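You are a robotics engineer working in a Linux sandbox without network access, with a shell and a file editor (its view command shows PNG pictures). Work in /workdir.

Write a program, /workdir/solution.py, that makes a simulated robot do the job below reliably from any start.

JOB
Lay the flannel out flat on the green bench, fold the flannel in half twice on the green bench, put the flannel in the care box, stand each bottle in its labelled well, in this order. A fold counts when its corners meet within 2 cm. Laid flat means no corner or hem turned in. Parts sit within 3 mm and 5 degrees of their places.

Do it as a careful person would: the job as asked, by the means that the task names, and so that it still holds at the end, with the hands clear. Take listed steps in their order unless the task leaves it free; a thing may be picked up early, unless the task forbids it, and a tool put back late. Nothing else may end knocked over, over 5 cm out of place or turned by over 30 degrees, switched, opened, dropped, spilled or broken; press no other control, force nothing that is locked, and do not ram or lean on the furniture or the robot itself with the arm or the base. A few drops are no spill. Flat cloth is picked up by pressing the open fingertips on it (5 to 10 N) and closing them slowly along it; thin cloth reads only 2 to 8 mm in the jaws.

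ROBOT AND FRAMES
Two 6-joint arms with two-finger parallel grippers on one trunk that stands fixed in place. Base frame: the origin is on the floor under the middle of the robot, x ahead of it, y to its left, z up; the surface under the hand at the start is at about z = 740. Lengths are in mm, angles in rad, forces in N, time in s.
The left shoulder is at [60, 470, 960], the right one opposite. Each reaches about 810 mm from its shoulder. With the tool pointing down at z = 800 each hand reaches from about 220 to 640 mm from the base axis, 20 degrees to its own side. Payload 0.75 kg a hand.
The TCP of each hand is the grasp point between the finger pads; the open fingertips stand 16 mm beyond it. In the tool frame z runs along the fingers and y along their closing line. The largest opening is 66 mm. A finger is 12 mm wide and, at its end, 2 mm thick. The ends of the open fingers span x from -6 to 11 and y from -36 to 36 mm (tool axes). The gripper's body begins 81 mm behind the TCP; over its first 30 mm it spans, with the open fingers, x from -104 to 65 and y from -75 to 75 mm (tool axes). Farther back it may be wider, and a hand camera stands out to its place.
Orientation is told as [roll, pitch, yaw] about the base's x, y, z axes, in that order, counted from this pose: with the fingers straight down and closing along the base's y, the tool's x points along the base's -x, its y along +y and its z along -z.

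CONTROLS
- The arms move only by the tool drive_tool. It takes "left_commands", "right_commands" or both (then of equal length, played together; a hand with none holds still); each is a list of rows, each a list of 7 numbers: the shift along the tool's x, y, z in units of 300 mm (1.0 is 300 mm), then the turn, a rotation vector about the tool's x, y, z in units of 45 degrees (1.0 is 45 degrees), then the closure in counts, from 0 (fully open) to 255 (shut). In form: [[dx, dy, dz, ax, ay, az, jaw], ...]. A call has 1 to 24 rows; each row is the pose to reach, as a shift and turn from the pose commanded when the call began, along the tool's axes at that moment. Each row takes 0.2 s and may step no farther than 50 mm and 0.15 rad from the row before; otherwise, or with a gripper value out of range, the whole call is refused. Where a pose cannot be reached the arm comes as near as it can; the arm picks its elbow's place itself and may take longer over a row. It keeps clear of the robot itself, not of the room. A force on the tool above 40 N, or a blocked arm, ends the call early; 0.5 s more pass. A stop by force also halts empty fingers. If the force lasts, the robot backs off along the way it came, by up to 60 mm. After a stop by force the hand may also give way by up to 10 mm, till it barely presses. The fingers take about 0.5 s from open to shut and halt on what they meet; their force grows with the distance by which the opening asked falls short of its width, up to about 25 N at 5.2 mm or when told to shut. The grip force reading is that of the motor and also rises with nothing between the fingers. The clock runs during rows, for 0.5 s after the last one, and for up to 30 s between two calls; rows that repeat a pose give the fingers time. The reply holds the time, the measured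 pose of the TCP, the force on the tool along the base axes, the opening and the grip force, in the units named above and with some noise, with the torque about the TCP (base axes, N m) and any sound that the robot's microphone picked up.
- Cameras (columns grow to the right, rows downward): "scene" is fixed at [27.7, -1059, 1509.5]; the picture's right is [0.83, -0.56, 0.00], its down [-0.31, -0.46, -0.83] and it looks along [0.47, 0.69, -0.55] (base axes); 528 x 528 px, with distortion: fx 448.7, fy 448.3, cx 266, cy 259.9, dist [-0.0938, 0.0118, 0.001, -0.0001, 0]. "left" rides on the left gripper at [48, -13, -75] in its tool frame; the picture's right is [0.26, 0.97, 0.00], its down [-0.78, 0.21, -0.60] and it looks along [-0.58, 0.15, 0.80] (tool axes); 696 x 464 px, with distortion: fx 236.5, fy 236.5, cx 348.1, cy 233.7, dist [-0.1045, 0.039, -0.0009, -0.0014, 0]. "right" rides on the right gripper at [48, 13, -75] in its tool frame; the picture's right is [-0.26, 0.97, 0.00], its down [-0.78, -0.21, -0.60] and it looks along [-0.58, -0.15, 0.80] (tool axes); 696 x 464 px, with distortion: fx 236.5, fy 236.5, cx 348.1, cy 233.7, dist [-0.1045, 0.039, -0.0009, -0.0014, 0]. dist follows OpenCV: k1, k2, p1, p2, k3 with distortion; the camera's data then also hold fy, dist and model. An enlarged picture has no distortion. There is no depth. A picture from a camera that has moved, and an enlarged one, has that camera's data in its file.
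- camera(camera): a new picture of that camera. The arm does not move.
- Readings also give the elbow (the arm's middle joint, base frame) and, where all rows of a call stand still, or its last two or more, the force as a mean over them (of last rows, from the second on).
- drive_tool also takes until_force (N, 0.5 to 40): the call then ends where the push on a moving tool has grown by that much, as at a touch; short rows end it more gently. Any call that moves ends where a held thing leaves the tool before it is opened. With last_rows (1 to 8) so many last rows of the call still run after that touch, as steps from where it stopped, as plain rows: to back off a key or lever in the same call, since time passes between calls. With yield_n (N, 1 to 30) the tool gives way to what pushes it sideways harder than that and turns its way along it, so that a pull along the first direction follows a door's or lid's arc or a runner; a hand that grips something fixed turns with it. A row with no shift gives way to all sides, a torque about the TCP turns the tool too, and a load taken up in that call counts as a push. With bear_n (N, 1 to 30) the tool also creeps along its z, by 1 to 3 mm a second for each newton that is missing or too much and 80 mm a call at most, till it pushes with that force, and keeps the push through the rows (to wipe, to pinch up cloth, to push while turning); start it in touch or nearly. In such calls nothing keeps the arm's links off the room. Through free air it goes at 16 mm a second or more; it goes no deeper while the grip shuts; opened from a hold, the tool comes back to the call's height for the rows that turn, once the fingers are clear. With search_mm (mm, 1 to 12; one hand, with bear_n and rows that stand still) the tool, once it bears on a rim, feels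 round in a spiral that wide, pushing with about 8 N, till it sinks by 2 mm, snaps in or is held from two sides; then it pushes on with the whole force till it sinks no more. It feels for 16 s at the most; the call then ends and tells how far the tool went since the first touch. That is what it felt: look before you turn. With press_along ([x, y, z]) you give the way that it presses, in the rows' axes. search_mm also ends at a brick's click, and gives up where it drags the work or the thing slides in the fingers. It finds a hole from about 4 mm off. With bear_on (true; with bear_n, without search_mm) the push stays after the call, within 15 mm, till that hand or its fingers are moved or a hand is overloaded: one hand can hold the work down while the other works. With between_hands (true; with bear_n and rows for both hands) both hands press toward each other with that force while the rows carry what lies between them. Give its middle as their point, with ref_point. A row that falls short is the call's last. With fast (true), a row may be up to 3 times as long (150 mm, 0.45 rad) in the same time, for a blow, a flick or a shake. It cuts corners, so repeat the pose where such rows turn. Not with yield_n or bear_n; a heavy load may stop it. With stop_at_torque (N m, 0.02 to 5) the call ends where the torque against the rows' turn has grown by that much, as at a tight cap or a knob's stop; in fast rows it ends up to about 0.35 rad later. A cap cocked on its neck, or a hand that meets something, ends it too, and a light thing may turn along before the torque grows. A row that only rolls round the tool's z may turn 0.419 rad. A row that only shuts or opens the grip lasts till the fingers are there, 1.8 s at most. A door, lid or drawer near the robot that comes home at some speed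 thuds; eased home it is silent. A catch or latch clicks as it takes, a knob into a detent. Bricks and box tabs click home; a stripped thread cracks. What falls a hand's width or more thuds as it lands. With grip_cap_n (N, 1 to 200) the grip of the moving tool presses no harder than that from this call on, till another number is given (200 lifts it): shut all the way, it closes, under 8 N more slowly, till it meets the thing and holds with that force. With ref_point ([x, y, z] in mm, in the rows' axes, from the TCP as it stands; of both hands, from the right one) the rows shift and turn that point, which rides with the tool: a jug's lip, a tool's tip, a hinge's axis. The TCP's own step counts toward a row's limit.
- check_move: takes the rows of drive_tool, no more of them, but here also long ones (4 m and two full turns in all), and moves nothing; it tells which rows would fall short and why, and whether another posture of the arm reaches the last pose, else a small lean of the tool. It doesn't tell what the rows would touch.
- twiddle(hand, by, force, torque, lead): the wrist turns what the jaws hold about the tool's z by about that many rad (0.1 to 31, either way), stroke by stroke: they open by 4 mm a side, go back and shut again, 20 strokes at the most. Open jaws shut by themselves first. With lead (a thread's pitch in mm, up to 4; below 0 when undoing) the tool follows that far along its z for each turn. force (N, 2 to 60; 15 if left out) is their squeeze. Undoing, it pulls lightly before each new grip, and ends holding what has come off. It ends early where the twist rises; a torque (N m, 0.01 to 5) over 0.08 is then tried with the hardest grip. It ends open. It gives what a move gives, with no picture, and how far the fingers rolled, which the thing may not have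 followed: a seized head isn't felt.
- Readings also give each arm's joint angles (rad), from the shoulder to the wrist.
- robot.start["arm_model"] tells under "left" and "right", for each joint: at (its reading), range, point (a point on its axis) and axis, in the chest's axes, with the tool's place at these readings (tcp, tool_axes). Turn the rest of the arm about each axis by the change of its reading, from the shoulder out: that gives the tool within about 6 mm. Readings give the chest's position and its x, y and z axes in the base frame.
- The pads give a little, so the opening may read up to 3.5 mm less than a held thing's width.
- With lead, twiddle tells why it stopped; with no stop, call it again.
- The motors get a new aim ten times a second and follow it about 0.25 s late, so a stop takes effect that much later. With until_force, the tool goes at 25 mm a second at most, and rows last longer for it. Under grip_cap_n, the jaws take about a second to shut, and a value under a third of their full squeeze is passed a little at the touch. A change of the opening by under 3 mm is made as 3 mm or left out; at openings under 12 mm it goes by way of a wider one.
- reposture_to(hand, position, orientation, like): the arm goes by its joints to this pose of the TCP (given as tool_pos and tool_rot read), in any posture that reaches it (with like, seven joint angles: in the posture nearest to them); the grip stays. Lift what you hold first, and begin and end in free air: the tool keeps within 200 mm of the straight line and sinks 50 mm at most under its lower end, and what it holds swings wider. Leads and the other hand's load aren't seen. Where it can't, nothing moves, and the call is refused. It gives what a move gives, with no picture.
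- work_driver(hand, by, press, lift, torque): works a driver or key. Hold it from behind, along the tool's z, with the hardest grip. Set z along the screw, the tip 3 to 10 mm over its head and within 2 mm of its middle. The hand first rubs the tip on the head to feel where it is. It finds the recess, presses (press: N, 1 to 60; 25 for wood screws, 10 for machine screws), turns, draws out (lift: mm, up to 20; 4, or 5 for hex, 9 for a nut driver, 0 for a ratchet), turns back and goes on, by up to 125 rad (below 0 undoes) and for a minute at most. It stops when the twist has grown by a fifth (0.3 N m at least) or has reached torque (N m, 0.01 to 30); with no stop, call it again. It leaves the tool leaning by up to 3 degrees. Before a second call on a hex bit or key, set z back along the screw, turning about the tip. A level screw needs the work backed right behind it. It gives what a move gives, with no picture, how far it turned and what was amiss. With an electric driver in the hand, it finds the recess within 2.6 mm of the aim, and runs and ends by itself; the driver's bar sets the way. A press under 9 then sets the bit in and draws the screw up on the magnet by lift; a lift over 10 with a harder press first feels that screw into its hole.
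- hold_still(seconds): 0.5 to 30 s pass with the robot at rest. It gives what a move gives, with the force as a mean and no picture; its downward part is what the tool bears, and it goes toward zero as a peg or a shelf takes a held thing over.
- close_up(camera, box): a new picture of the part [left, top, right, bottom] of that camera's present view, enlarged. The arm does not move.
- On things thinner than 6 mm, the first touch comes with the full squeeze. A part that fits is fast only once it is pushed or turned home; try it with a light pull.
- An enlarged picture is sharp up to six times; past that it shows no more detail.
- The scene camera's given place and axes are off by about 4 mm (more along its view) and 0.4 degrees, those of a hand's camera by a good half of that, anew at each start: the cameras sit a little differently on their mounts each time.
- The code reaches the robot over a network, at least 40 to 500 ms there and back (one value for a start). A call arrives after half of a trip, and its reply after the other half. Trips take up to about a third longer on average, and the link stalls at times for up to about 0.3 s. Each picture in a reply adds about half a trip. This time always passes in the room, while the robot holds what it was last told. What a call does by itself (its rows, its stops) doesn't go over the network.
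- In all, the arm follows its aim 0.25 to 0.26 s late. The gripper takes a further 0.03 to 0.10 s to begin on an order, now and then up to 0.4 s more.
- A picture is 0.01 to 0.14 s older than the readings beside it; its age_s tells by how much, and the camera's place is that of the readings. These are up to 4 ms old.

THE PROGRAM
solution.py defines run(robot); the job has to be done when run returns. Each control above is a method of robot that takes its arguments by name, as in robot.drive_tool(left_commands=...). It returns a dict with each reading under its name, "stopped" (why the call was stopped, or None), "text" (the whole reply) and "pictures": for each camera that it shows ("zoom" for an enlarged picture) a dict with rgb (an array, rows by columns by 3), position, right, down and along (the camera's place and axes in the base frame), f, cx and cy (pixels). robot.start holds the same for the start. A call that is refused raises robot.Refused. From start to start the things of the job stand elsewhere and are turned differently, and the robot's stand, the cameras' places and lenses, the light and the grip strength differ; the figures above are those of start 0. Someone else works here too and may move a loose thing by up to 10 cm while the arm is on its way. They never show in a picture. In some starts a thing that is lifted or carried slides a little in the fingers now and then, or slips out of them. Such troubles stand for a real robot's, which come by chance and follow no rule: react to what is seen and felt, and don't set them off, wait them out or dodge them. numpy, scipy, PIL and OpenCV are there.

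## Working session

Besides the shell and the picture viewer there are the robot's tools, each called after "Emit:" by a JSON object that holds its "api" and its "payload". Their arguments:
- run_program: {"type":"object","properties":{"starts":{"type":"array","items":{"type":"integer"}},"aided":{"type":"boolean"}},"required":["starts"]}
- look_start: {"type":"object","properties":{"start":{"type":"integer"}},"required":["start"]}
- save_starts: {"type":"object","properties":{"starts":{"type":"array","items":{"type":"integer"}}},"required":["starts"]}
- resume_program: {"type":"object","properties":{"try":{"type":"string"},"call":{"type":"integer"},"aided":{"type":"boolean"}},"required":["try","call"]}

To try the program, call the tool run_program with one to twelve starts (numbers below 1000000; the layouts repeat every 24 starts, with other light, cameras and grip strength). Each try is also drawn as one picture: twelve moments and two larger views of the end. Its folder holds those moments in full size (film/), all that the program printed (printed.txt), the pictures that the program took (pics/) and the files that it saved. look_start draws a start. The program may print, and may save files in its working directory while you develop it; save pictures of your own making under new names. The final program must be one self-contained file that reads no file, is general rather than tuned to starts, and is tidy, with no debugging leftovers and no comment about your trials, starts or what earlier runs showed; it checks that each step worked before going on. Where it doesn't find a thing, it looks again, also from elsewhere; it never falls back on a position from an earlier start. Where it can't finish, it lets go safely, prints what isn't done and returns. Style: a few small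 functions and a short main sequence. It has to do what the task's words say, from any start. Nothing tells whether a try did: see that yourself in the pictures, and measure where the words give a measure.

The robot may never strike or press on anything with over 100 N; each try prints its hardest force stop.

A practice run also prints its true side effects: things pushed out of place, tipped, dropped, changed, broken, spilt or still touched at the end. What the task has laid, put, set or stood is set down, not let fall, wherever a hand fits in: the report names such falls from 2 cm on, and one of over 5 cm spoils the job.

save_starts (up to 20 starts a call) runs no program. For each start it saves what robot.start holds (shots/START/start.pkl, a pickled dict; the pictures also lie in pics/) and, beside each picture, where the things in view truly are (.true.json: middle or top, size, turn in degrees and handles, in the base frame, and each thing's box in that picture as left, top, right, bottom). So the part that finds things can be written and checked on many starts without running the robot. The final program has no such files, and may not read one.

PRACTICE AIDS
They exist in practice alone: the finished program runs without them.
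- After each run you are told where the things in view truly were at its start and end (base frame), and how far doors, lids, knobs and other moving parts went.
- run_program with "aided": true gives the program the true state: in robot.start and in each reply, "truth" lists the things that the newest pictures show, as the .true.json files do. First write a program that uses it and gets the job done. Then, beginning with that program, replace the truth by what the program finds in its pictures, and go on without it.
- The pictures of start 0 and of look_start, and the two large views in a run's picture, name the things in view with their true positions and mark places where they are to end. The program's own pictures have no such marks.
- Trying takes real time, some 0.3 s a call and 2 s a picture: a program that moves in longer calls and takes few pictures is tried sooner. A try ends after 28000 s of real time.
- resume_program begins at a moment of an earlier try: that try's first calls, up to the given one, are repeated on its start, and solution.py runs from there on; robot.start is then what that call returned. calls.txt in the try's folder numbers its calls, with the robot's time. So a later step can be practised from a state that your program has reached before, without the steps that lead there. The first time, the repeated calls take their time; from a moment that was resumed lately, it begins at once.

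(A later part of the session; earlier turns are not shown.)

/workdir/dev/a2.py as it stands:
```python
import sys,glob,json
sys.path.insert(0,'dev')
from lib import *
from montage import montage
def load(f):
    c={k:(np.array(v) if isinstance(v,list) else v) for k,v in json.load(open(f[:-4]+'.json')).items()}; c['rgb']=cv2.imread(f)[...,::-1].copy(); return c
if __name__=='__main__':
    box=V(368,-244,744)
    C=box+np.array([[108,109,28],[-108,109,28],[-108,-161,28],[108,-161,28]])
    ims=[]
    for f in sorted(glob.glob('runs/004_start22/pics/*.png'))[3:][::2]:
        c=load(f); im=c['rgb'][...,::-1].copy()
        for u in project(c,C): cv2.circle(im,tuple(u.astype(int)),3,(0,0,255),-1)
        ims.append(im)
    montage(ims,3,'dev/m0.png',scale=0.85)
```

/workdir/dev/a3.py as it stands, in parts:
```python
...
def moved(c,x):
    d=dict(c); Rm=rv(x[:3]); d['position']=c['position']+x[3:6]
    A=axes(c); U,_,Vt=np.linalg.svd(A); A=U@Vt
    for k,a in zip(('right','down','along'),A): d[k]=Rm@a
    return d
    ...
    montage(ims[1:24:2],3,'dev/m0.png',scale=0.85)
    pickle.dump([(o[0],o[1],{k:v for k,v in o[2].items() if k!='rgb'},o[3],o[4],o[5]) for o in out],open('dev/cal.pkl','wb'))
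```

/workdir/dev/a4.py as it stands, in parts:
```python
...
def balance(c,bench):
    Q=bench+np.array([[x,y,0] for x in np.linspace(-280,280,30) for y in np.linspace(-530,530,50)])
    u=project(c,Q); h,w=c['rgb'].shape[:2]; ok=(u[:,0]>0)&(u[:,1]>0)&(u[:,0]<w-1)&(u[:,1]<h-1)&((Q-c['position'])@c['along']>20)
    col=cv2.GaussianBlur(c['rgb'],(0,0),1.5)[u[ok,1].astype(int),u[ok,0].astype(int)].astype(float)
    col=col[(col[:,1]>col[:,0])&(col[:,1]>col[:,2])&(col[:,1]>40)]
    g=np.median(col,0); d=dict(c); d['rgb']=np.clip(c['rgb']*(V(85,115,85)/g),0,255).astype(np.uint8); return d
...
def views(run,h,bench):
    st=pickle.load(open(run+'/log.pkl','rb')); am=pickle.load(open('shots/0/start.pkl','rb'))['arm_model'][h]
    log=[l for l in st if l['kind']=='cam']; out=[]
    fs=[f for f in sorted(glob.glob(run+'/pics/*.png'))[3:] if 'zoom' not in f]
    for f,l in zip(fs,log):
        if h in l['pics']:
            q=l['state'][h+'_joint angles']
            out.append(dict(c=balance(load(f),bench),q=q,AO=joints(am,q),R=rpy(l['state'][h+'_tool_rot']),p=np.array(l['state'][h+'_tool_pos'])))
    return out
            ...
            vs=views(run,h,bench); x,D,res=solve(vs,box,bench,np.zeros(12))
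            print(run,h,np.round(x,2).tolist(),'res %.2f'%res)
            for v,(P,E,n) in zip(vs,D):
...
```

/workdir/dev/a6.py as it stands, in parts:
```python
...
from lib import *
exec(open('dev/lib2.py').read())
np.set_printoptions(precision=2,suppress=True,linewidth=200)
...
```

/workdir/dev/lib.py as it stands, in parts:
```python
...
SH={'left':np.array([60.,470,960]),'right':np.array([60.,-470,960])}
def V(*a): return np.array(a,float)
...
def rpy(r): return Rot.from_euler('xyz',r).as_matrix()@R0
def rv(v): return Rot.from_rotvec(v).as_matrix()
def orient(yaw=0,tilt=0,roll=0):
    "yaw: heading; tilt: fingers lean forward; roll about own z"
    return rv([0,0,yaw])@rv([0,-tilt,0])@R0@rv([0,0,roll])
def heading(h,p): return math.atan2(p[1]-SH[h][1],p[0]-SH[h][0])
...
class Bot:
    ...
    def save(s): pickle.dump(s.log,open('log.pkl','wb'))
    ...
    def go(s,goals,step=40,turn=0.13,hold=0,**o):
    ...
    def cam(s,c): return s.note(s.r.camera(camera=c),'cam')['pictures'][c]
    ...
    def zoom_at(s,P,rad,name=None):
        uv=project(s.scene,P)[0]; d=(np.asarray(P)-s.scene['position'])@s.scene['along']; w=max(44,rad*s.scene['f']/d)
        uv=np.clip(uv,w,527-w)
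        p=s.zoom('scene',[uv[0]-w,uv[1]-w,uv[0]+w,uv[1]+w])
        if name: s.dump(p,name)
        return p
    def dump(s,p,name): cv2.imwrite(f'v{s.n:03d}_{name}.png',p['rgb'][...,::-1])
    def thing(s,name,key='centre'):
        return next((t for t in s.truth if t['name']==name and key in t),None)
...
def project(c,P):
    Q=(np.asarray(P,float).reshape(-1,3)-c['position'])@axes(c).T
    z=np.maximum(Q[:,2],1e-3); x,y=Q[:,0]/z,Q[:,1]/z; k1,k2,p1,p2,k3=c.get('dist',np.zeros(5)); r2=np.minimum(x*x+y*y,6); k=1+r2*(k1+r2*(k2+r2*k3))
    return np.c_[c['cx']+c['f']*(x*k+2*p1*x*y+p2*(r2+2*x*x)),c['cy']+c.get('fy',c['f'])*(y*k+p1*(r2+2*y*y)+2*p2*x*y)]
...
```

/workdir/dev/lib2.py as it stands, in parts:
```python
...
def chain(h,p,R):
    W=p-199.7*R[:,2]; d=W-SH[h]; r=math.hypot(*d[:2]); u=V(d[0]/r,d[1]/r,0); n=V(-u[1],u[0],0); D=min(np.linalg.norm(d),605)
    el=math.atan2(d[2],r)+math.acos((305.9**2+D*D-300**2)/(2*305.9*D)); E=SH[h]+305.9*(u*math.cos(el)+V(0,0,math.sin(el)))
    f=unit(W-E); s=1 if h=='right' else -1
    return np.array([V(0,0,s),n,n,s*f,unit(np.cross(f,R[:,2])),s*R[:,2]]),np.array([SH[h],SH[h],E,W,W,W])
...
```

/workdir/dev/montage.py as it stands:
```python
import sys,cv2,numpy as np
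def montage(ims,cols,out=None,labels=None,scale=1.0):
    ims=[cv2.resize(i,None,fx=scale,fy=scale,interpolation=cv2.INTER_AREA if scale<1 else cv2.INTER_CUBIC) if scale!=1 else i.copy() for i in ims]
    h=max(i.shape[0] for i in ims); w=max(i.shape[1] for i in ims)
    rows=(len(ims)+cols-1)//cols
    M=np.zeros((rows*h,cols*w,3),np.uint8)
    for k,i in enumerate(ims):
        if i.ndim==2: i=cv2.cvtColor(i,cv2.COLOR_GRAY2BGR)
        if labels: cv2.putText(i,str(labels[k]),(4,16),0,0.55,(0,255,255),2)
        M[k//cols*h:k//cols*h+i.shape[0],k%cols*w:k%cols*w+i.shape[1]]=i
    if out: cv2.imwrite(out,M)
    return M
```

```bash
cd /workdir; cat > dev/e3.py <<'E'
def run(robot):
    b=Bot(robot)
    box=V(*b.thing('care box','top')['top']); bench=box+V(130,264,-4)
    rng=np.random.default_rng(1)
    P=[bench+V(-297,y,0) for y in np.linspace(-540,540,28)]; Q=[bench+V(x,s*547,0) for x in np.linspace(-290,290,15) for s in (1,-1)]
    C=[box+V(x,y,28) for x in (-108,0,108) for y in (109,-26,-161)]
    def vis(c,X):
        X=np.array(X); uv=project(c,X); ok=((X-c['position'])@c['along']>50)&(uv[:,0]>10)&(uv[:,0]<686)&(uv[:,1]>10)&((uv[:,1]<160)|((np.abs(uv[:,0]-348)<70)&(uv[:,1]<450)))
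        return (ok/np.linalg.norm(X-c['position'],axis=1)*400).sum()
    b.go({h:[(SH[h]+V(230,150*s,90),orient(0.58*s,0.3))] for h,s in (('left',1),('right',-1))})
    b.cam('scene')
    for y in (-300,300): b.zoom_at(bench+V(0,y,0),420)
    for k in range(14):
        g={}
        for h in SH:
            for _ in range(3000):
                p=V(rng.uniform(250,600),rng.uniform(60,520) if h=='left' else rng.uniform(-650,-150),rng.uniform(880,1080))
                if p[0]>bench[0]+120: continue
                R=orient(heading(h,p),rng.uniform(-0.25,0.8),0)@rv([rng.uniform(-.25,.25),0,0])@rv([0,0,rng.uniform(-1.7,1.7)])
                if not 280<np.linalg.norm(p-199.7*R[:,2]-SH[h])<590: continue
                sg=1 if h=='right' else -1
                c=dict(position=p+R@V(48,13*sg,-75),right=R@V(-.26*sg,.97,0),down=R@V(-.78,-.21*sg,-.6),along=R@V(-.58,-.15*sg,.8),f=236,cx=348,cy=232)
                if (vis(c,P)>4 and vis(c,Q)>4) or vis(c,C)>7: break
            g[h]=[(p,R)]
        b.go(g,hold=1)
        for h in SH: b.cam(h)
    b.save()
E
cat dev/lib.py dev/e3.py > solution.py
```

```text
(no output)
```

Emit:
{"api": "run_program", "payload": {"starts": [0,1,9,12,16,18], "aided": true}}

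```text
start 0: the program ran to its end; ended at 63 s after 47 calls; force stops 0; side effects: none; picture: runs/006_start0/film.png
truly, at the start (base frame, mm): flannel middle [448.0, 121.0, 763.0], its own corners [[504.0, 111.0, 741.0], [465.0, 24.0, 741.0], [409.0, 71.0, 741.0], [458.0, 191.0, 766.0]], 17% lying open; green bench top [498.0, -180.0, 740.0], turned -90.0 degrees; care box top [368.0, -444.0, 744.0], turned -90.0 degrees; polish bottle middle [713.0, -410.0, 791.0], turned 87.0 degrees; oil bottle middle [665.0, -357.0, 785.0], turned 58.0 degrees; care box middle [368.0, -470.0, 756.0], turned -90.0 degrees
truly, at the end (base frame, mm): flannel middle [448.0, 121.0, 763.0], its own corners [[504.0, 111.0, 741.0], [465.0, 24.0, 741.0], [409.0, 71.0, 741.0], [458.0, 191.0, 766.0]], 17% lying open; green bench top [498.0, -180.0, 740.0], turned -90.0 degrees; care box top [368.0, -444.0, 744.0], turned -90.0 degrees; polish bottle middle [713.0, -410.0, 791.0], turned 87.0 degrees; oil bottle middle [665.0, -357.0, 785.0], turned 58.0 degrees; blue plug middle [416.0, 490.0, 747.0], turned -90.0 degrees; care box middle [368.0, -470.0, 756.0], turned -90.0 degrees; blue lead middle [299.0, 550.0, 743.0]; blue plug middle [416.0, 610.0, 747.0], turned -90.0 degrees; white plug middle [410.0, 659.0, 746.0], turned -90.0 degrees

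start 1: the program ran to its end; ended at 61 s after 47 calls; force stops 0; side effects: none; picture: runs/006_start1/film.png
truly, at the start (base frame, mm): flannel middle [422.0, 139.0, 761.0], its own corners [[462.0, 102.0, 741.0], [398.0, 39.0, 748.0], [372.0, 92.0, 751.0], [473.0, 277.0, 744.0]], 28% lying open; green bench top [498.0, -80.0, 740.0], turned -90.0 degrees; care box top [368.0, -344.0, 744.0], turned -90.0 degrees; polish bottle middle [543.0, -327.0, 791.0], turned -174.0 degrees; oil bottle middle [656.0, -238.0, 785.0], turned -60.0 degrees; care box middle [368.0, -370.0, 756.0], turned -90.0 degrees
truly, at the end (base frame, mm): flannel middle [422.0, 139.0, 761.0], its own corners [[462.0, 102.0, 741.0], [398.0, 39.0, 748.0], [372.0, 92.0, 751.0], [473.0, 277.0, 744.0]], 28% lying open; green bench top [498.0, -80.0, 740.0], turned -90.0 degrees; care box top [368.0, -344.0, 744.0], turned -90.0 degrees; polish bottle middle [543.0, -327.0, 791.0], turned -174.0 degrees; oil bottle middle [656.0, -238.0, 785.0], turned -60.0 degrees; blue plug middle [416.0, 590.0, 747.0], turned -90.0 degrees; care box middle [368.0, -370.0, 756.0], turned -90.0 degrees; blue lead middle [299.0, 650.0, 743.0]

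start 9: the program ran to its end; ended at 50 s after 47 calls; force stops 0; side effects: none; picture: runs/006_start9/film.png
truly, at the start (base frame, mm): flannel middle [495.0, 362.0, 763.0], its own corners [[532.0, 371.0, 741.0], [522.0, 273.0, 741.0], [460.0, 315.0, 741.0], [452.0, 494.0, 742.0]], 25% lying open; green bench top [598.0, 20.0, 740.0], turned -90.0 degrees; care box top [468.0, -244.0, 744.0], turned -90.0 degrees; polish bottle middle [709.0, -231.0, 791.0], turned 159.0 degrees; oil bottle middle [734.0, -336.0, 785.0], turned 10.0 degrees; saddle middle [508.0, -780.0, 747.0], turned -95.0 degrees; height wheel middle [463.0, -845.0, 744.0], turned -90.0 degrees; saddle middle [558.0, -780.0, 747.0], turned -91.0 degrees; tailpiece middle [573.0, -835.0, 747.0], turned -92.0 degrees; saddle middle [608.0, -780.0, 747.0], turned -87.0 degrees; bridge bar middle [573.0, -895.0, 745.0], turned -88.0 degrees; saddle middle [658.0, -780.0, 747.0], turned -83.0 degrees
truly, at the end (base frame, mm): flannel middle [495.0, 362.0, 763.0], its own corners [[532.0, 371.0, 741.0], [522.0, 273.0, 741.0], [460.0, 315.0, 741.0], [452.0, 494.0, 742.0]], 25% lying open; green bench top [598.0, 20.0, 740.0], turned -90.0 degrees; care box top [468.0, -244.0, 744.0], turned -90.0 degrees; polish bottle middle [709.0, -231.0, 791.0], turned 159.0 degrees; oil bottle middle [734.0, -336.0, 785.0], turned 10.0 degrees; care box middle [468.0, -270.0, 756.0], turned -90.0 degrees; saddle middle [508.0, -780.0, 747.0], turned -95.0 degrees; saddle middle [558.0, -780.0, 747.0], turned -91.0 degrees

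start 12: the program ran to its end; ended at 72 s after 47 calls; force stops 0; side effects: none; picture: runs/006_start12/film.png
truly, at the start (base frame, mm): flannel middle [478.0, 189.0, 765.0], its own corners [[521.0, 176.0, 741.0], [460.0, 90.0, 741.0], [436.0, 146.0, 742.0], [483.0, 332.0, 741.0]], 24% lying open; green bench top [498.0, -80.0, 740.0], turned -90.0 degrees; care box top [368.0, -344.0, 744.0], turned -90.0 degrees; polish bottle middle [622.0, -233.0, 791.0], turned 86.0 degrees; oil bottle middle [704.0, -268.0, 785.0], turned 151.0 degrees; saddle middle [408.0, -880.0, 747.0], turned -95.0 degrees; height wheel middle [363.0, -945.0, 744.0], turned -90.0 degrees; saddle middle [458.0, -880.0, 747.0], turned -91.0 degrees; saddle middle [508.0, -880.0, 747.0], turned -87.0 degrees; tailpiece middle [473.0, -935.0, 747.0], turned -92.0 degrees; saddle middle [558.0, -880.0, 747.0], turned -83.0 degrees; bridge bar middle [473.0, -995.0, 745.0], turned -88.0 degrees
truly, at the end (base frame, mm): flannel middle [478.0, 189.0, 765.0], its own corners [[521.0, 176.0, 741.0], [460.0, 90.0, 741.0], [436.0, 146.0, 742.0], [483.0, 332.0, 741.0]], 24% lying open; green bench top [498.0, -80.0, 740.0], turned -90.0 degrees; care box top [368.0, -344.0, 744.0], turned -90.0 degrees; polish bottle middle [622.0, -233.0, 791.0], turned 86.0 degrees; oil bottle middle [704.0, -268.0, 785.0], turned 151.0 degrees; blue plug middle [416.0, 590.0, 747.0], turned -90.0 degrees; care box middle [368.0, -370.0, 756.0], turned -90.0 degrees; blue lead middle [299.0, 650.0, 743.0]; blue plug middle [416.0, 710.0, 747.0], turned -90.0 degrees; white plug middle [410.0, 759.0, 746.0], turned -90.0 degrees

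start 16: the program ran to its end; ended at 63 s after 46 calls; force stops 0; side effects: none; picture: runs/006_start16/film.png
truly, at the start (base frame, mm): flannel middle [432.0, 366.0, 761.0], its own corners [[471.0, 359.0, 741.0], [432.0, 270.0, 745.0], [371.0, 322.0, 747.0], [386.0, 498.0, 741.0]], 23% lying open; green bench top [498.0, 20.0, 740.0], turned -90.0 degrees; care box top [368.0, -244.0, 744.0], turned -90.0 degrees; polish bottle middle [532.0, -155.0, 791.0], turned -52.0 degrees; oil bottle middle [616.0, -323.0, 785.0], turned 44.0 degrees; saddle middle [408.0, -780.0, 747.0], turned -95.0 degrees; saddle middle [458.0, -780.0, 747.0], turned -91.0 degrees; height wheel middle [363.0, -845.0, 744.0], turned -90.0 degrees; saddle middle [508.0, -780.0, 747.0], turned -87.0 degrees; tailpiece middle [473.0, -835.0, 747.0], turned -92.0 degrees; saddle middle [558.0, -780.0, 747.0], turned -83.0 degrees; bridge bar middle [473.0, -895.0, 745.0], turned -88.0 degrees; wooden thumb rest middle [578.0, -865.0, 748.0], turned -90.0 degrees; black knurled knob middle [633.0, -840.0, 749.0], turned -90.0 degrees
truly, at the end (base frame, mm): flannel middle [432.0, 366.0, 761.0], its own corners [[471.0, 359.0, 741.0], [432.0, 270.0, 745.0], [371.0, 322.0, 747.0], [386.0, 498.0, 741.0]], 23% lying open; green bench top [498.0, 20.0, 740.0], turned -90.0 degrees; care box top [368.0, -244.0, 744.0], turned -90.0 degrees; polish bottle middle [532.0, -155.0, 791.0], turned -52.0 degrees; oil bottle middle [616.0, -323.0, 785.0], turned 44.0 degrees; care box middle [368.0, -270.0, 756.0], turned -90.0 degrees

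start 18: the program ran to its end; ended at 49 s after 47 calls; force stops 0; side effects: none; picture: runs/006_start18/film.png
truly, at the start (base frame, mm): flannel middle [461.0, 294.0, 762.0], its own corners [[525.0, 290.0, 741.0], [500.0, 189.0, 743.0], [392.0, 263.0, 745.0], [476.0, 431.0, 741.0]], 25% lying open; green bench top [598.0, 20.0, 740.0], turned -90.0 degrees; care box top [468.0, -244.0, 744.0], turned -90.0 degrees; polish bottle middle [680.0, -195.0, 791.0], turned -58.0 degrees; oil bottle middle [502.0, -76.0, 785.0], turned -84.0 degrees; saddle middle [508.0, -780.0, 747.0], turned -95.0 degrees; saddle middle [558.0, -780.0, 747.0], turned -91.0 degrees; tailpiece middle [573.0, -835.0, 747.0], turned -92.0 degrees; saddle middle [608.0, -780.0, 747.0], turned -87.0 degrees; bridge bar middle [573.0, -895.0, 745.0], turned -88.0 degrees; saddle middle [658.0, -780.0, 747.0], turned -83.0 degrees; wooden thumb rest middle [678.0, -865.0, 748.0], turned -90.0 degrees
truly, at the end (base frame, mm): flannel middle [461.0, 294.0, 762.0], its own corners [[525.0, 290.0, 741.0], [500.0, 189.0, 743.0], [392.0, 263.0, 745.0], [476.0, 431.0, 741.0]], 25% lying open; green bench top [598.0, 20.0, 740.0], turned -90.0 degrees; care box top [468.0, -244.0, 744.0], turned -90.0 degrees; polish bottle middle [680.0, -195.0, 791.0], turned -58.0 degrees; oil bottle middle [502.0, -76.0, 785.0], turned -84.0 degrees; care box middle [468.0, -270.0, 756.0], turned -90.0 degrees; saddle middle [508.0, -780.0, 747.0], turned -95.0 degrees; saddle middle [558.0, -780.0, 747.0], turned -91.0 degrees
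```

```bash
cd /workdir; ls runs; ls -l --time-style=full-iso runs/006*/solution.py runs/006*/log.pkl
```

```text
003_start0
004_start22
004_start46
005_start22
006_start0
006_start1
006_start12
006_start16
006_start18
006_start9
-rw-r--r-- 1 agent agent 127225 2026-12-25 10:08:39.526330163 +0000 runs/006_start0/log.pkl
-rw-r--r-- 1 agent agent   7336 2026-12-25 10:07:30.122626294 +0000 runs/006_start0/solution.py
-rw-r--r-- 1 agent agent 131411 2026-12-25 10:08:39.694330170 +0000 runs/006_start1/log.pkl
-rw-r--r-- 1 agent agent   7336 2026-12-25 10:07:32.810079566 +0000 runs/006_start1/solution.py
-rw-r--r-- 1 agent agent 131922 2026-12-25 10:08:48.882666607 +0000 runs/006_start12/log.pkl
-rw-r--r-- 1 agent agent   7336 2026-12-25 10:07:34.659957919 +0000 runs/006_start12/solution.py
-rw-r--r-- 1 agent agent 125065 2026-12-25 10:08:41.727249479 +0000 runs/006_start16/log.pkl
-rw-r--r-- 1 agent agent   7336 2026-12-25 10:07:33.702572614 +0000 runs/006_start16/solution.py
-rw-r--r-- 1 agent agent 125051 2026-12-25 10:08:36.651764759 +0000 runs/006_start18/log.pkl
-rw-r--r-- 1 agent agent   7336 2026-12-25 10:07:30.248629034 +0000 runs/006_start18/solution.py
-rw-r--r-- 1 agent agent 126293 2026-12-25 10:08:34.902329968 +0000 runs/006_start9/log.pkl
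-rw-r--r-- 1 agent agent   7336 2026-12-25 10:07:35.769431703 +0000 runs/006_start9/solution.py
```

```bash
cd /workdir; cat > dev/a7.py <<'E'
import sys,glob
sys.path.insert(0,'dev')
from lib import *
from a2 import load
from montage import montage
def ortho(c,x0,x1,y0,y1,res,z=740):
    X,Y=np.meshgrid(np.arange(x1,x0,-res),np.arange(y1,y0,-res),indexing='ij')
    u=project(c,np.c_[X.ravel(),Y.ravel(),np.full(X.size,z)]).astype(np.float32).reshape(*X.shape,2)
    return cv2.remap(c['rgb'],u[...,0],u[...,1],cv2.INTER_LINEAR)
if __name__=='__main__':
  ims=[]
  for r in sorted(glob.glob('runs/006*')):
    f=sorted(glob.glob(r+'/pics/*.png'))[3:6]
    ims.append(ortho(load(f[0]),150,950,-800,650,2)[...,::-1])
    ims.append(cv2.resize(np.hstack([cv2.imread(x) for x in f[1:]]),(725,362)))
  montage(ims[:8],2,'dev/m0.png')
E
python3 dev/a7.py
```

```text
(no output)
```

View /workdir/dev/m0.png

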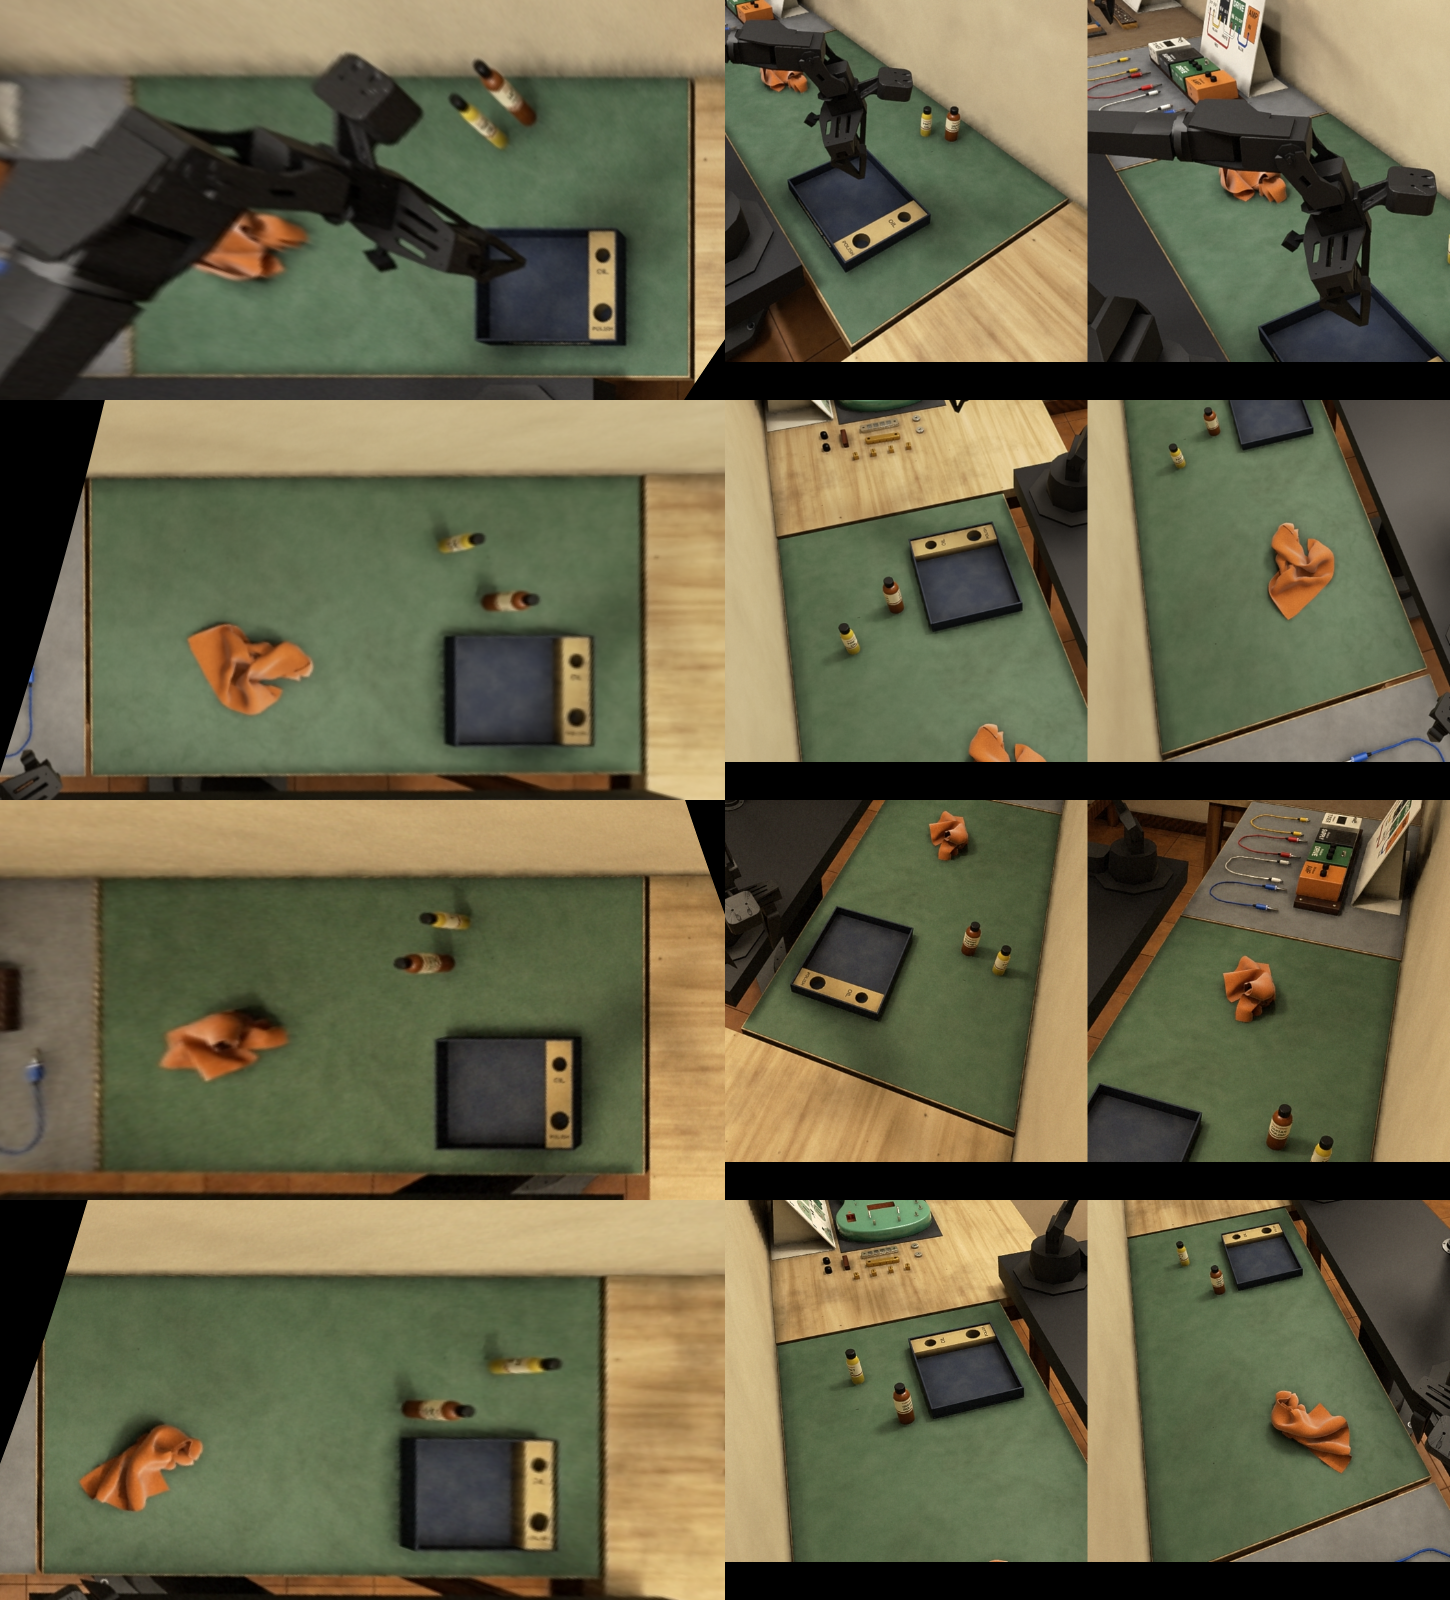

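```bash
cd /workdir; cat > dev/a8.py <<'E'
import sys,glob,json
sys.path.insert(0,'dev')
from lib import *
exec(open('dev/lib2.py').read())
from a2 import load
from a3 import moved
from a4 import balance
from scipy.optimize import least_squares
from scipy.ndimage import map_coordinates
np.set_printoptions(precision=2,suppress=True,linewidth=220)
def model(box,bench,c,H):
    P=[];N=[];K=[]
    cs=np.array([[108,109],[-108,109],[-108,-161],[108,-161]]); ns=np.array([[0,1,0],[-1,0,0],[0,-1,0],[1,0,0]],float)
    for i in range(4):
        a,b=cs[i],cs[(i+1)%4]; facing=(c['position']-box-V(*a,0))@ns[i]
        for t in np.linspace(.06,.94,16):
            P.append(box+V(*(a+(b-a)*t),-4 if facing>0 else 28)+ns[i]*H[3]); N.append(ns[i]); K.append(0)
    for y in np.linspace(-530,530,40):
        P.append(bench+V(-H[0],y,0)); N.append(V(1,0,0)); K.append(1)
        P.append(bench+V(H[1],y,0)); N.append(V(-1,0,0)); K.append(2)
    for x in np.linspace(-280,280,24):
        for s in (-1,1): P.append(bench+V(x,s*H[2],0)); N.append(V(0,-s,0)); K.append(3)
    return np.array(P),np.array(N),np.array(K)
def edges(c,P,N,K,w):
    f=cv2.GaussianBlur(c['rgb'].astype(np.float32),(0,0),0.7)
    uv=project(c,P); T=project(c,P+np.cross(N,V(0,0,1)))-uv; n=np.c_[T[:,1],-T[:,0]]; n/=np.linalg.norm(n,axis=1)[:,None]+1e-9
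    n*=np.sign(((project(c,P+N)-uv)*n).sum(1))[:,None]
    s=np.arange(-w-3,w+3.01,.5); X=(uv[:,None]+n[:,None]*s[None,:,None]).astype(np.float32)
    C=cv2.remap(f,X[...,0],X[...,1],cv2.INTER_LINEAR); R_,G_,B_=C[...,0],C[...,1],C[...,2]
    prof=np.where(K[:,None]==0,G_,G_-R_)
    d=(prof[:,2:]-prof[:,:-2])[:,5:-5]; k=np.arange(len(P))
    green=(G_>1.15*R_)&(G_>1.15*B_)&(G_>35); other=np.where(K[:,None]==0,(B_>1.1*R_)&(B_>.95*G_),(R_>.92*G_)&(G_>30))
    d=d*(green[:,11:-1]&other[:,1:-11]); i=d.argmax(1)
    ok=(d.max(1)>4)&(i>0)&(i<d.shape[1]-1)&(uv[:,0]>8)&(uv[:,1]>8)&(uv[:,0]<c['rgb'].shape[1]-8)&(uv[:,1]<c['rgb'].shape[0]-8)&((P-c['position'])@c['along']>30)
    i=np.clip(i,1,d.shape[1]-2); a,b0,c0=d[k,i-1],d[k,i],d[k,i+1]; off=0.5*(a-c0)/(a-2*b0+c0-1e-6)
    return uv+n*(s[i+6]+0.5*np.clip(off,-1,1))[:,None],n,ok
def torque(v):
    A,O=v['AO']; com=v['p']+v['R']@V(-8,0,-100)
    return np.cross(com-O,V(0,0,-1))[3:]*A[3:]@np.ones(3)
def true_cam(v,x,mode):
    c=v['c']; A,O=v['AO']; w=x[:6].copy()
    if mode>0: w[3:]+=x[12:15]*np.tanh(torque(v)/mode)
    w=np.radians(w)
    dr=w@A+v['R']@np.radians(x[6:9]); dp=(w[:,None]*np.cross(A,c['position']-O)).sum(0)+v['R']@x[9:12]
    return moved(c,np.r_[dr,dp])
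def views(run):
    st=pickle.load(open(run+'/log.pkl','rb')); log=[l for l in st if l['pics']]; out=[]
    box=next(V(*t['top']) for l in st for t in l['reply'].get('truth',[]) if t['name']=='care box' and 'top' in t); bench=box+V(130,264,-4)
    for f,l in zip(sorted(glob.glob(run+'/pics/*.png'))[3:],log):
        h=list(l['pics'])[0]; v=dict(h=h,c=balance(load(f),bench))
        if h in SH:
            v.update(R=rpy(l['state'][h+'_tool_rot']),p=np.array(l['state'][h+'_tool_pos']),q=l['state'][h+'_joint angles']); v['AO']=chain(h,v['p'],v['R'])
        out.append(v)
    return out,box,bench
SIG=np.array([3]*6+[.25]*3+[2]*3+[1]*3)
H=[297,298,547,0]
def solve(vs,box,bench,x,mode,W=(28,16,10,6,4,3)):
    for w in W:
        D=[]
        for v in vs:
            d=true_cam(v,x,mode); P,N,K=model(box,bench,d,H); E,n,ok=edges(d,P,N,K,w); D.append((P[ok],E[ok],n[ok],K[ok],N[ok]))
        f=lambda x: np.concatenate([((project(true_cam(v,x,mode),P)-E)*n).sum(1) for v,(P,E,n,K,N) in zip(vs,D)]+[x/SIG*3])
        s=least_squares(f,x,loss='soft_l1',f_scale=w/6,max_nfev=8); x=s.x
    return x,D,np.mean(np.minimum(np.abs(s.fun),2))
if __name__=='__main__':
    data=[]
    for run in sorted(glob.glob('runs/006*')):
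        vs,box,bench=views(run)
        sc=[v['c'] for v in vs if v['h']=='zoom']; y=np.r_[np.zeros(6),H]
        for w in (16,8,4,3):
            D=[]
            for c in sc:
                d=moved(c,y[:6]); E,n,ok=edges(d,*model(box,bench,d,y[6:]),w); D.append((E,n,ok))
            f=lambda y: np.concatenate([((project(moved(c,y[:6]),model(box,bench,c,y[6:])[0])-E)*n).sum(1)[ok] for c,(E,n,ok) in zip(sc,D)]+[y[:3]/.004,y[3:6]/3])
            s=least_squares(f,y,loss='soft_l1',f_scale=w/6,x_scale=[.01]*3+[2]*7); y=s.x
        print(run,'scene',np.degrees(y[:3]),y[3:],np.median(np.abs(s.fun)))
        for h in SH:
            v=[u for u in vs if u['h']==h]
            x,D,res=solve(v,box,bench,np.zeros(15),0); print(' ',h,x[:12],'res %.2f'%res)
            for mode in (3,15):
                x2,D2,res=solve(v,box,bench,x,mode,(8,5,3)); print('   ',mode,x2,'res %.2f'%res)
            data.append((run,h,[{k:(u[k] if k!='c' else {a:b for a,b in u[k].items() if a!='rgb'}) for k in u} for u in v],solve(v,box,bench,x2,15,(5,))[1],x2))
    pickle.dump(data,open('dev/cal.pkl','wb'))
E
time python3 dev/a8.py
```

```text
runs/006_start0 scene [-0.17  0.1   0.09] [  2.97   2.46  -2.42 297.48 293.13 545.74  -1.92] 0.2204783153554693
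  left [-1.01 -0.18 -0.04  2.44  0.62  1.25 -0.02 -0.12 -0.    1.06 -0.4  -2.5 ] res 0.54
    3 [-1.03 -0.16 -0.04  2.48  0.63  1.24 -0.04 -0.11  0.    0.91 -0.55 -2.83  0.04 -0.03 -0.02] res 0.53
    15 [-1.03 -0.16 -0.01  2.49  0.6   1.23 -0.04 -0.1   0.    0.83 -0.57 -3.    0.04 -0.05 -0.07] res 0.53
  right [-0.35 -0.15  0.15  0.75 -0.49 -0.45 -0.18 -0.15 -0.    0.53  2.75  2.58] res 0.87
    3 [-0.31 -0.06  0.49  0.71 -0.93 -0.42 -0.1  -0.03 -0.01 -0.11  3.4   0.17 -0.14 -0.03 -0.07] res 0.81
    15 [-0.31  0.05  0.54  0.72 -1.06 -0.47 -0.06 -0.03 -0.01  0.11  3.62 -0.64 -0.26 -0.1   0.02] res 0.78
runs/006_start1 scene [ 0.02  0.12 -0.24] [ -0.63  -0.82  -2.85 301.02 291.34 546.63   0.33] 0.2483778264711093
  left [-1.22 -0.19  0.33  3.34 -1.   -1.46 -0.31 -0.42 -0.    2.79  1.15 -0.54] res 0.66
    3 [-1.2  -0.15  0.39  3.28 -1.09 -1.44 -0.32 -0.43 -0.    3.18  1.16 -1.   -0.09 -0.04 -0.04] res 0.64
    15 [-1.2  -0.1   0.35  3.29 -1.09 -1.45 -0.32 -0.43 -0.    3.15  1.22 -1.17 -0.1  -0.05 -0.2 ] res 0.65
  right [ 0.27  0.06  0.34 -1.14  0.28 -2.98  0.19 -0.12 -0.    0.97  1.99 -6.64] res 0.93
    3 [ 0.37  0.01  0.37 -1.25  0.29 -2.8   0.17 -0.03 -0.01  0.54  2.23 -7.18 -0.16  0.07 -0.02] res 0.89
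    15 [ 0.47  0.22  0.4  -1.29  0.11 -2.76  0.17 -0.03 -0.01  0.64  2.   -8.7  -0.36  0.05 -0.26] res 0.84
runs/006_start12 scene [ 0.32  0.02 -0.03] [  0.41   2.41  -0.2  294.33 299.37 545.78  -2.79] 0.23053030030469096
  left [ 0.95 -1.05  1.15 -1.07 -2.32  3.15  0.14 -0.23 -0.01  5.06  0.42 -0.07] res 0.81
    3 [ 0.87 -0.88  0.95 -0.97 -2.16  3.06  0.11 -0.18 -0.01  4.85  0.26 -0.69  0.04 -0.09  0.13] res 0.77
    15 [ 0.88 -0.81  0.89 -0.96 -2.12  3.09  0.09 -0.2  -0.01  4.95  0.06 -0.86  0.06 -0.14  0.45] res 0.77
  right [ -0.78  -0.6    1.53   2.76  -3.5    2.67  -0.4    0.09   0.     6.5   -1.49 -10.22] res 1.00
    3 [ -0.74  -0.29   2.14   2.58  -4.48   2.83  -0.06  -0.25  -0.     7.87   1.26 -13.89   0.02  -0.31  -0.46] res 0.98
    15 [ -0.75  -0.37   2.04   2.59  -4.25   2.8   -0.06  -0.34  -0.     8.18   1.6  -12.16   0.17  -0.39  -0.31] res 0.95
runs/006_start16 scene [ 0.26 -0.03  0.21] [ -7.26  -1.28  -6.57 298.11 292.93 546.35   0.3 ] 0.2804555977992952
  left [-0.41  0.07 -0.54  1.09  1.32 -2.18 -0.4   0.23  0.01 -5.38 -0.55  1.27] res 0.58
    3 [-0.41  0.07 -0.51  1.09  1.28 -2.18 -0.39  0.22  0.01 -5.25 -0.47  1.21  0.    0.02 -0.17] res 0.58
    15 [-0.41 -0.01 -0.46  1.09  1.28 -2.19 -0.38  0.23  0.01 -5.37 -0.38  1.46  0.    0.03 -0.53] res 0.58
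  right [ 1.31  0.25 -0.71 -3.56  0.54  5.55 -0.21  0.02  0.    0.84  1.19 -0.01] res 0.72
    3 [ 1.32  0.31 -0.62 -3.57  0.41  5.55 -0.19  0.03  0.    0.81  1.29 -0.74 -0.04 -0.04  0.1 ] res 0.70
    15 [ 1.32  0.26 -0.71 -3.56  0.54  5.55 -0.19  0.01  0.    0.85  1.23 -0.01 -0.   -0.04  0.5 ] res 0.71
runs/006_start18 scene [-0.38  0.    0.31] [ -4.27  -1.09  -1.91 297.32 294.28 543.98  -2.48] 0.21556200353417282
  left [ 0.21  0.36 -0.49 -1.    2.06 -4.05  0.12  0.03  0.   -3.39  4.03  1.92] res 0.66
    3 [ 0.21  0.38 -0.64 -0.85  2.16 -4.11  0.14  0.02  0.   -3.21  4.32  2.12  0.18  0.08  0.2 ] res 0.65
    15 [ 0.28  0.44 -0.56 -0.86  2.14 -4.02  0.11  0.07  0.   -3.44  3.76  1.7   0.26 -0.13  0.33] res 0.66
  right [-0.03 -0.4   0.69  0.33 -0.91  1.38  0.07  0.13  0.    0.11 -0.13 -4.71] res 0.67
    3 [-0.07 -0.35  0.66  0.36 -0.85  1.35  0.08  0.1   0.    0.15 -0.02 -4.79  0.01 -0.06  0.08] res 0.67
    15 [-0.08 -0.33  0.61  0.36 -0.82  1.34  0.08  0.08  0.    0.33 -0.01 -4.78  0.04 -0.08  0.37] res 0.66
runs/006_start9 scene [0.15 0.14 0.15] [  0.21  -0.01  10.62 298.68 297.34 548.35  -1.19] 0.32501348129703134
  left [ 1.25  0.56 -0.13 -4.51  0.33  0.43  0.   -0.05 -0.01  3.37  0.79 -4.44] res 0.70
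    3 [ 1.36  0.48  0.11 -3.11  0.01  0.55  0.06  0.01 -0.01  2.93  0.73 -4.41  1.54  0.03 -0.09] res 0.68
    15 [ 1.36  0.46  0.07 -4.22  0.19  0.58  0.05 -0.01 -0.01  2.99  0.43 -3.65  0.58 -0.09 -0.42] res 0.67
  right [ 0.16 -0.4   0.53 -0.4  -0.39 -0.67 -0.24  0.06 -0.01 -0.14  0.83 -5.27] res 0.64
    3 [ 0.15 -0.37  0.51 -0.39 -0.37 -0.67 -0.22  0.04 -0.01 -0.14  0.87 -5.47 -0.02 -0.03  0.05] res 0.63
    15 [ 0.15 -0.37  0.5  -0.39 -0.36 -0.67 -0.24  0.04 -0.01 -0.07  0.84 -5.38 -0.   -0.03  0.2 ] res 0.63
real	0m35.198s
user	1m1.415s
sys	0m0.500s
```

```bash
cd /workdir; cat > dev/a9.py <<'E'
import sys
sys.path.insert(0,'dev')
from a8 import *
data=pickle.load(open('dev/cal.pkl','rb'))
def fitall(extra,nx,sig,label,show=False):
    tot=[]
    for run,h,vs,D,x in data:
        D=[tuple(a[d[3]!=2] for a in d) for d in D]
        Q=np.array([np.delete(v['q'],2) for v in vs]); dirs=np.sign(np.diff(Q,axis=0,prepend=Q[:1]))
        def cam(i,y):
            x=np.r_[y[:12],0,0,0]; x[:6]+=extra(y[15:],Q[i],dirs[i],vs[i]); return true_cam(vs[i],x,0)
        def f(y):
            return np.concatenate([((project(cam(i,y),P+N*np.array([y[12],y[13],0,y[14]])[K][:,None])-E)*n).sum(1) for i,(P,E,n,K,N) in enumerate(D)]+[y[:12]/SIG[:12]*3,y[12:15],y[15:]/sig*3])
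        s=least_squares(f,np.r_[x[:12],0,0,0,np.zeros(nx)],loss='soft_l1',f_scale=.5,max_nfev=10); r=np.mean(np.minimum(np.abs(s.fun[:-15-nx]),2)); tot.append(r)
        if show: print(run[-7:],h,'%.2f'%r,s.x[:6],s.x[9:12],s.x[12:])
    print(label,np.round(np.mean(tot),3),np.array(tot))
def grav(v):
    A,O=v['AO']; t=np.zeros(6); E_=O[2]; W=O[3]
    for m,c,n in ((.8,(O[0]+E_)/2,2),(.7,(E_+W)/2,3),(.9,v['p']+v['R']@V(-8,0,-110),6)):
        t[:n]+=(np.cross(c-O,V(0,0,-9.8*m))*A).sum(1)[:n]/1000
    return t
fitall(lambda y,q,d,v:0,0,1,'plain',True)
fitall(lambda y,q,d,v:y*d,6,1,'dir',True)
fitall(lambda y,q,d,v:y*(q-V(.3,0,1.6,0,1.2,0)),6,1,'gain')
fitall(lambda y,q,d,v:y*grav(v),6,1,'grav')
E
time python3 dev/a9.py
```

```text
_start0 left 0.48 [-0.84 -0.01 -0.38  2.45  0.8   1.4 ] [-1.09 -0.79 -1.03] [-2.42  1.09  3.59]
_start0 right 0.80 [-0.36  0.33 -0.2   0.78 -0.25 -0.4 ] [0.95 1.98 1.37] [ 0.01 -2.01 -0.35]
_start1 left 0.58 [-1.19 -0.45  0.72  3.42 -1.12 -1.49] [1.23 1.95 0.94] [-2.86 -0.19  2.03]
_start1 right 0.90 [ 0.4   0.07 -0.31 -1.27  0.92 -2.88] [ 3.31  0.8  -6.5 ] [ 1.74 -2.83 -3.68]
start12 left 0.60 [ 0.78 -0.57  0.5  -1.   -2.02  3.03] [ 2.78 -0.78  2.15] [-2.86  4.74  1.88]
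start12 right 1.08 [-0.84 -0.21  1.65  2.84 -3.68  2.7 ] [ 4.51 -0.69 -9.57] [-1.81  1.63  4.77]
start16 left 0.48 [-0.37  0.45 -1.02  1.    1.5  -2.16] [-4.9  -0.12  0.26] [-2.13  0.5  -0.9 ]
start16 right 0.76 [ 1.25  0.4  -0.78 -3.5   0.62  5.5 ] [ 0.61  0.84 -0.13] [-0.04 -0.37  0.19]
start18 left 0.71 [ 0.33  0.36 -0.58 -0.98  2.18 -3.85] [-3.08  0.9   2.67] [-3.23 -2.39  0.09]
start18 right 0.61 [ 0.05 -0.44  0.62  0.33 -0.9   1.47] [-0.02  0.56 -2.67] [-1.45  0.83  1.02]
_start9 left 0.74 [ 1.34  0.66 -0.4  -4.38  0.61  0.54] [ 3.62 -0.02 -4.61] [-2.57 -2.11 -2.01]
_start9 right 0.57 [ 0.23 -0.42  0.49 -0.41 -0.43 -0.58] [ 0.13  1.79 -3.63] [-1.43  0.72  0.75]
plain 0.694 [0.48 0.8  0.58 0.9  0.6  1.08 0.48 0.76 0.71 0.61 0.74 0.57]
_start0 left 0.46 [-0.86 -0.06 -0.34  2.49  0.85  1.37] [-1.58 -0.7  -0.3 ] [-2.48  1.16  3.91 -0.03  0.06 -0.   -0.01 -0.02 -0.06]
_start0 right 0.78 [-0.34  0.13  0.13  0.81 -0.51 -0.48] [0.86 3.15 0.52] [-0.06 -2.01 -0.43 -0.06  0.15  0.    0.04 -0.01 -0.03]
_start1 left 0.56 [-1.19 -0.38  0.77  3.44 -1.19 -1.49] [1.7  1.19 1.12] [-3.09 -0.17  2.43  0.03  0.03 -0.03  0.01  0.02 -0.  ]
_start1 right 0.80 [ 0.58  0.51 -0.62 -1.33  1.02 -2.75] [ 4.39  0.17 -8.39] [ 2.14 -3.38 -3.91  0.07  0.06  0.05  0.17  0.    0.02]
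start12 left 0.57 [ 0.74 -0.52  0.58 -0.98 -2.11  2.98] [ 3.43 -0.94  1.97] [-2.77  4.41  1.83  0.05  0.07  0.02  0.01  0.    0.04]
start12 right 1.01 [-0.85 -0.48  2.13  2.84 -4.07  2.74] [  4.31  -0.06 -10.08] [-2.2   1.38  5.06 -0.04  0.01 -0.01 -0.05  0.07  0.22]
start16 left 0.43 [-0.36  0.64 -1.02  1.04  1.4  -2.15] [-5.07  0.07  1.11] [-2.46  1.29  0.54 -0.06 -0.09 -0.03  0.    0.09 -0.06]
start16 right 0.70 [ 1.32  0.29 -0.7  -3.48  0.58  5.53] [0.5  0.59 0.48] [-0.28  0.01  0.77 -0.09  0.06 -0.01 -0.01  0.04 -0.09]
start18 left 0.69 [ 0.37  0.58 -0.78 -1.01  2.18 -3.77] [-3.53  0.41  3.06] [-3.46 -1.81  2.61 -0.02 -0.   -0.02 -0.09  0.02  0.02]
start18 right 0.58 [ 0.08 -0.24  0.4   0.29 -0.76  1.5 ] [ 0.17  0.2  -3.5 ] [-1.37  0.73  0.73  0.01 -0.09 -0.02 -0.01 -0.02 -0.02]
_start9 left 0.72 [ 1.38  0.84 -0.66 -4.42  0.71  0.63] [ 3.26 -0.36 -4.01] [-2.78 -1.63 -0.25 -0.04  0.01 -0.01 -0.09 -0.01  0.03]
_start9 right 0.57 [ 0.25 -0.33  0.37 -0.43 -0.32 -0.57] [ 0.12  1.59 -4.06] [-1.37  0.63  0.58  0.   -0.02  0.01 -0.02 -0.01 -0.05]
dir 0.655 [0.46 0.78 0.56 0.8  0.57 1.01 0.43 0.7  0.69 0.58 0.72 0.57]
gain 0.631 [0.46 0.76 0.54 0.81 0.54 0.84 0.44 0.71 0.67 0.56 0.73 0.52]
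grav 0.639 [0.47 0.77 0.56 0.78 0.55 0.79 0.47 0.74 0.68 0.59 0.71 0.55]
real	0m15.368s
user	0m29.481s
sys	0m0.118s
```

```bash
cd /workdir; cat > dev/a10.py <<'E'
import sys
sys.path.insert(0,'dev')
from a8 import *
from montage import montage
data=pickle.load(open('dev/cal.pkl','rb'))
run,h,_,D,x=data[5]
vs,box,bench=views(run); vs=[v for v in vs if v['h']==h]; ims=[]
for v,(P,E,n,K,N) in zip(vs,D):
    d=true_cam(v,x,15); im=cv2.resize(v['c']['rgb'][:300,:,::-1],None,fx=1.4,fy=1.4); u=project(d,P); r=((E-u)*n).sum(1)
    for a,b,c in zip(u,n,r): cv2.line(im,tuple((a*1.4).astype(int)),tuple(((a+b*c*10)*1.4).astype(int)),(0,0,255),1)
    ims.append(im)
montage(ims[:6],2,'dev/m0.png')
E
python3 dev/a10.py
```

```text
(no output)
```

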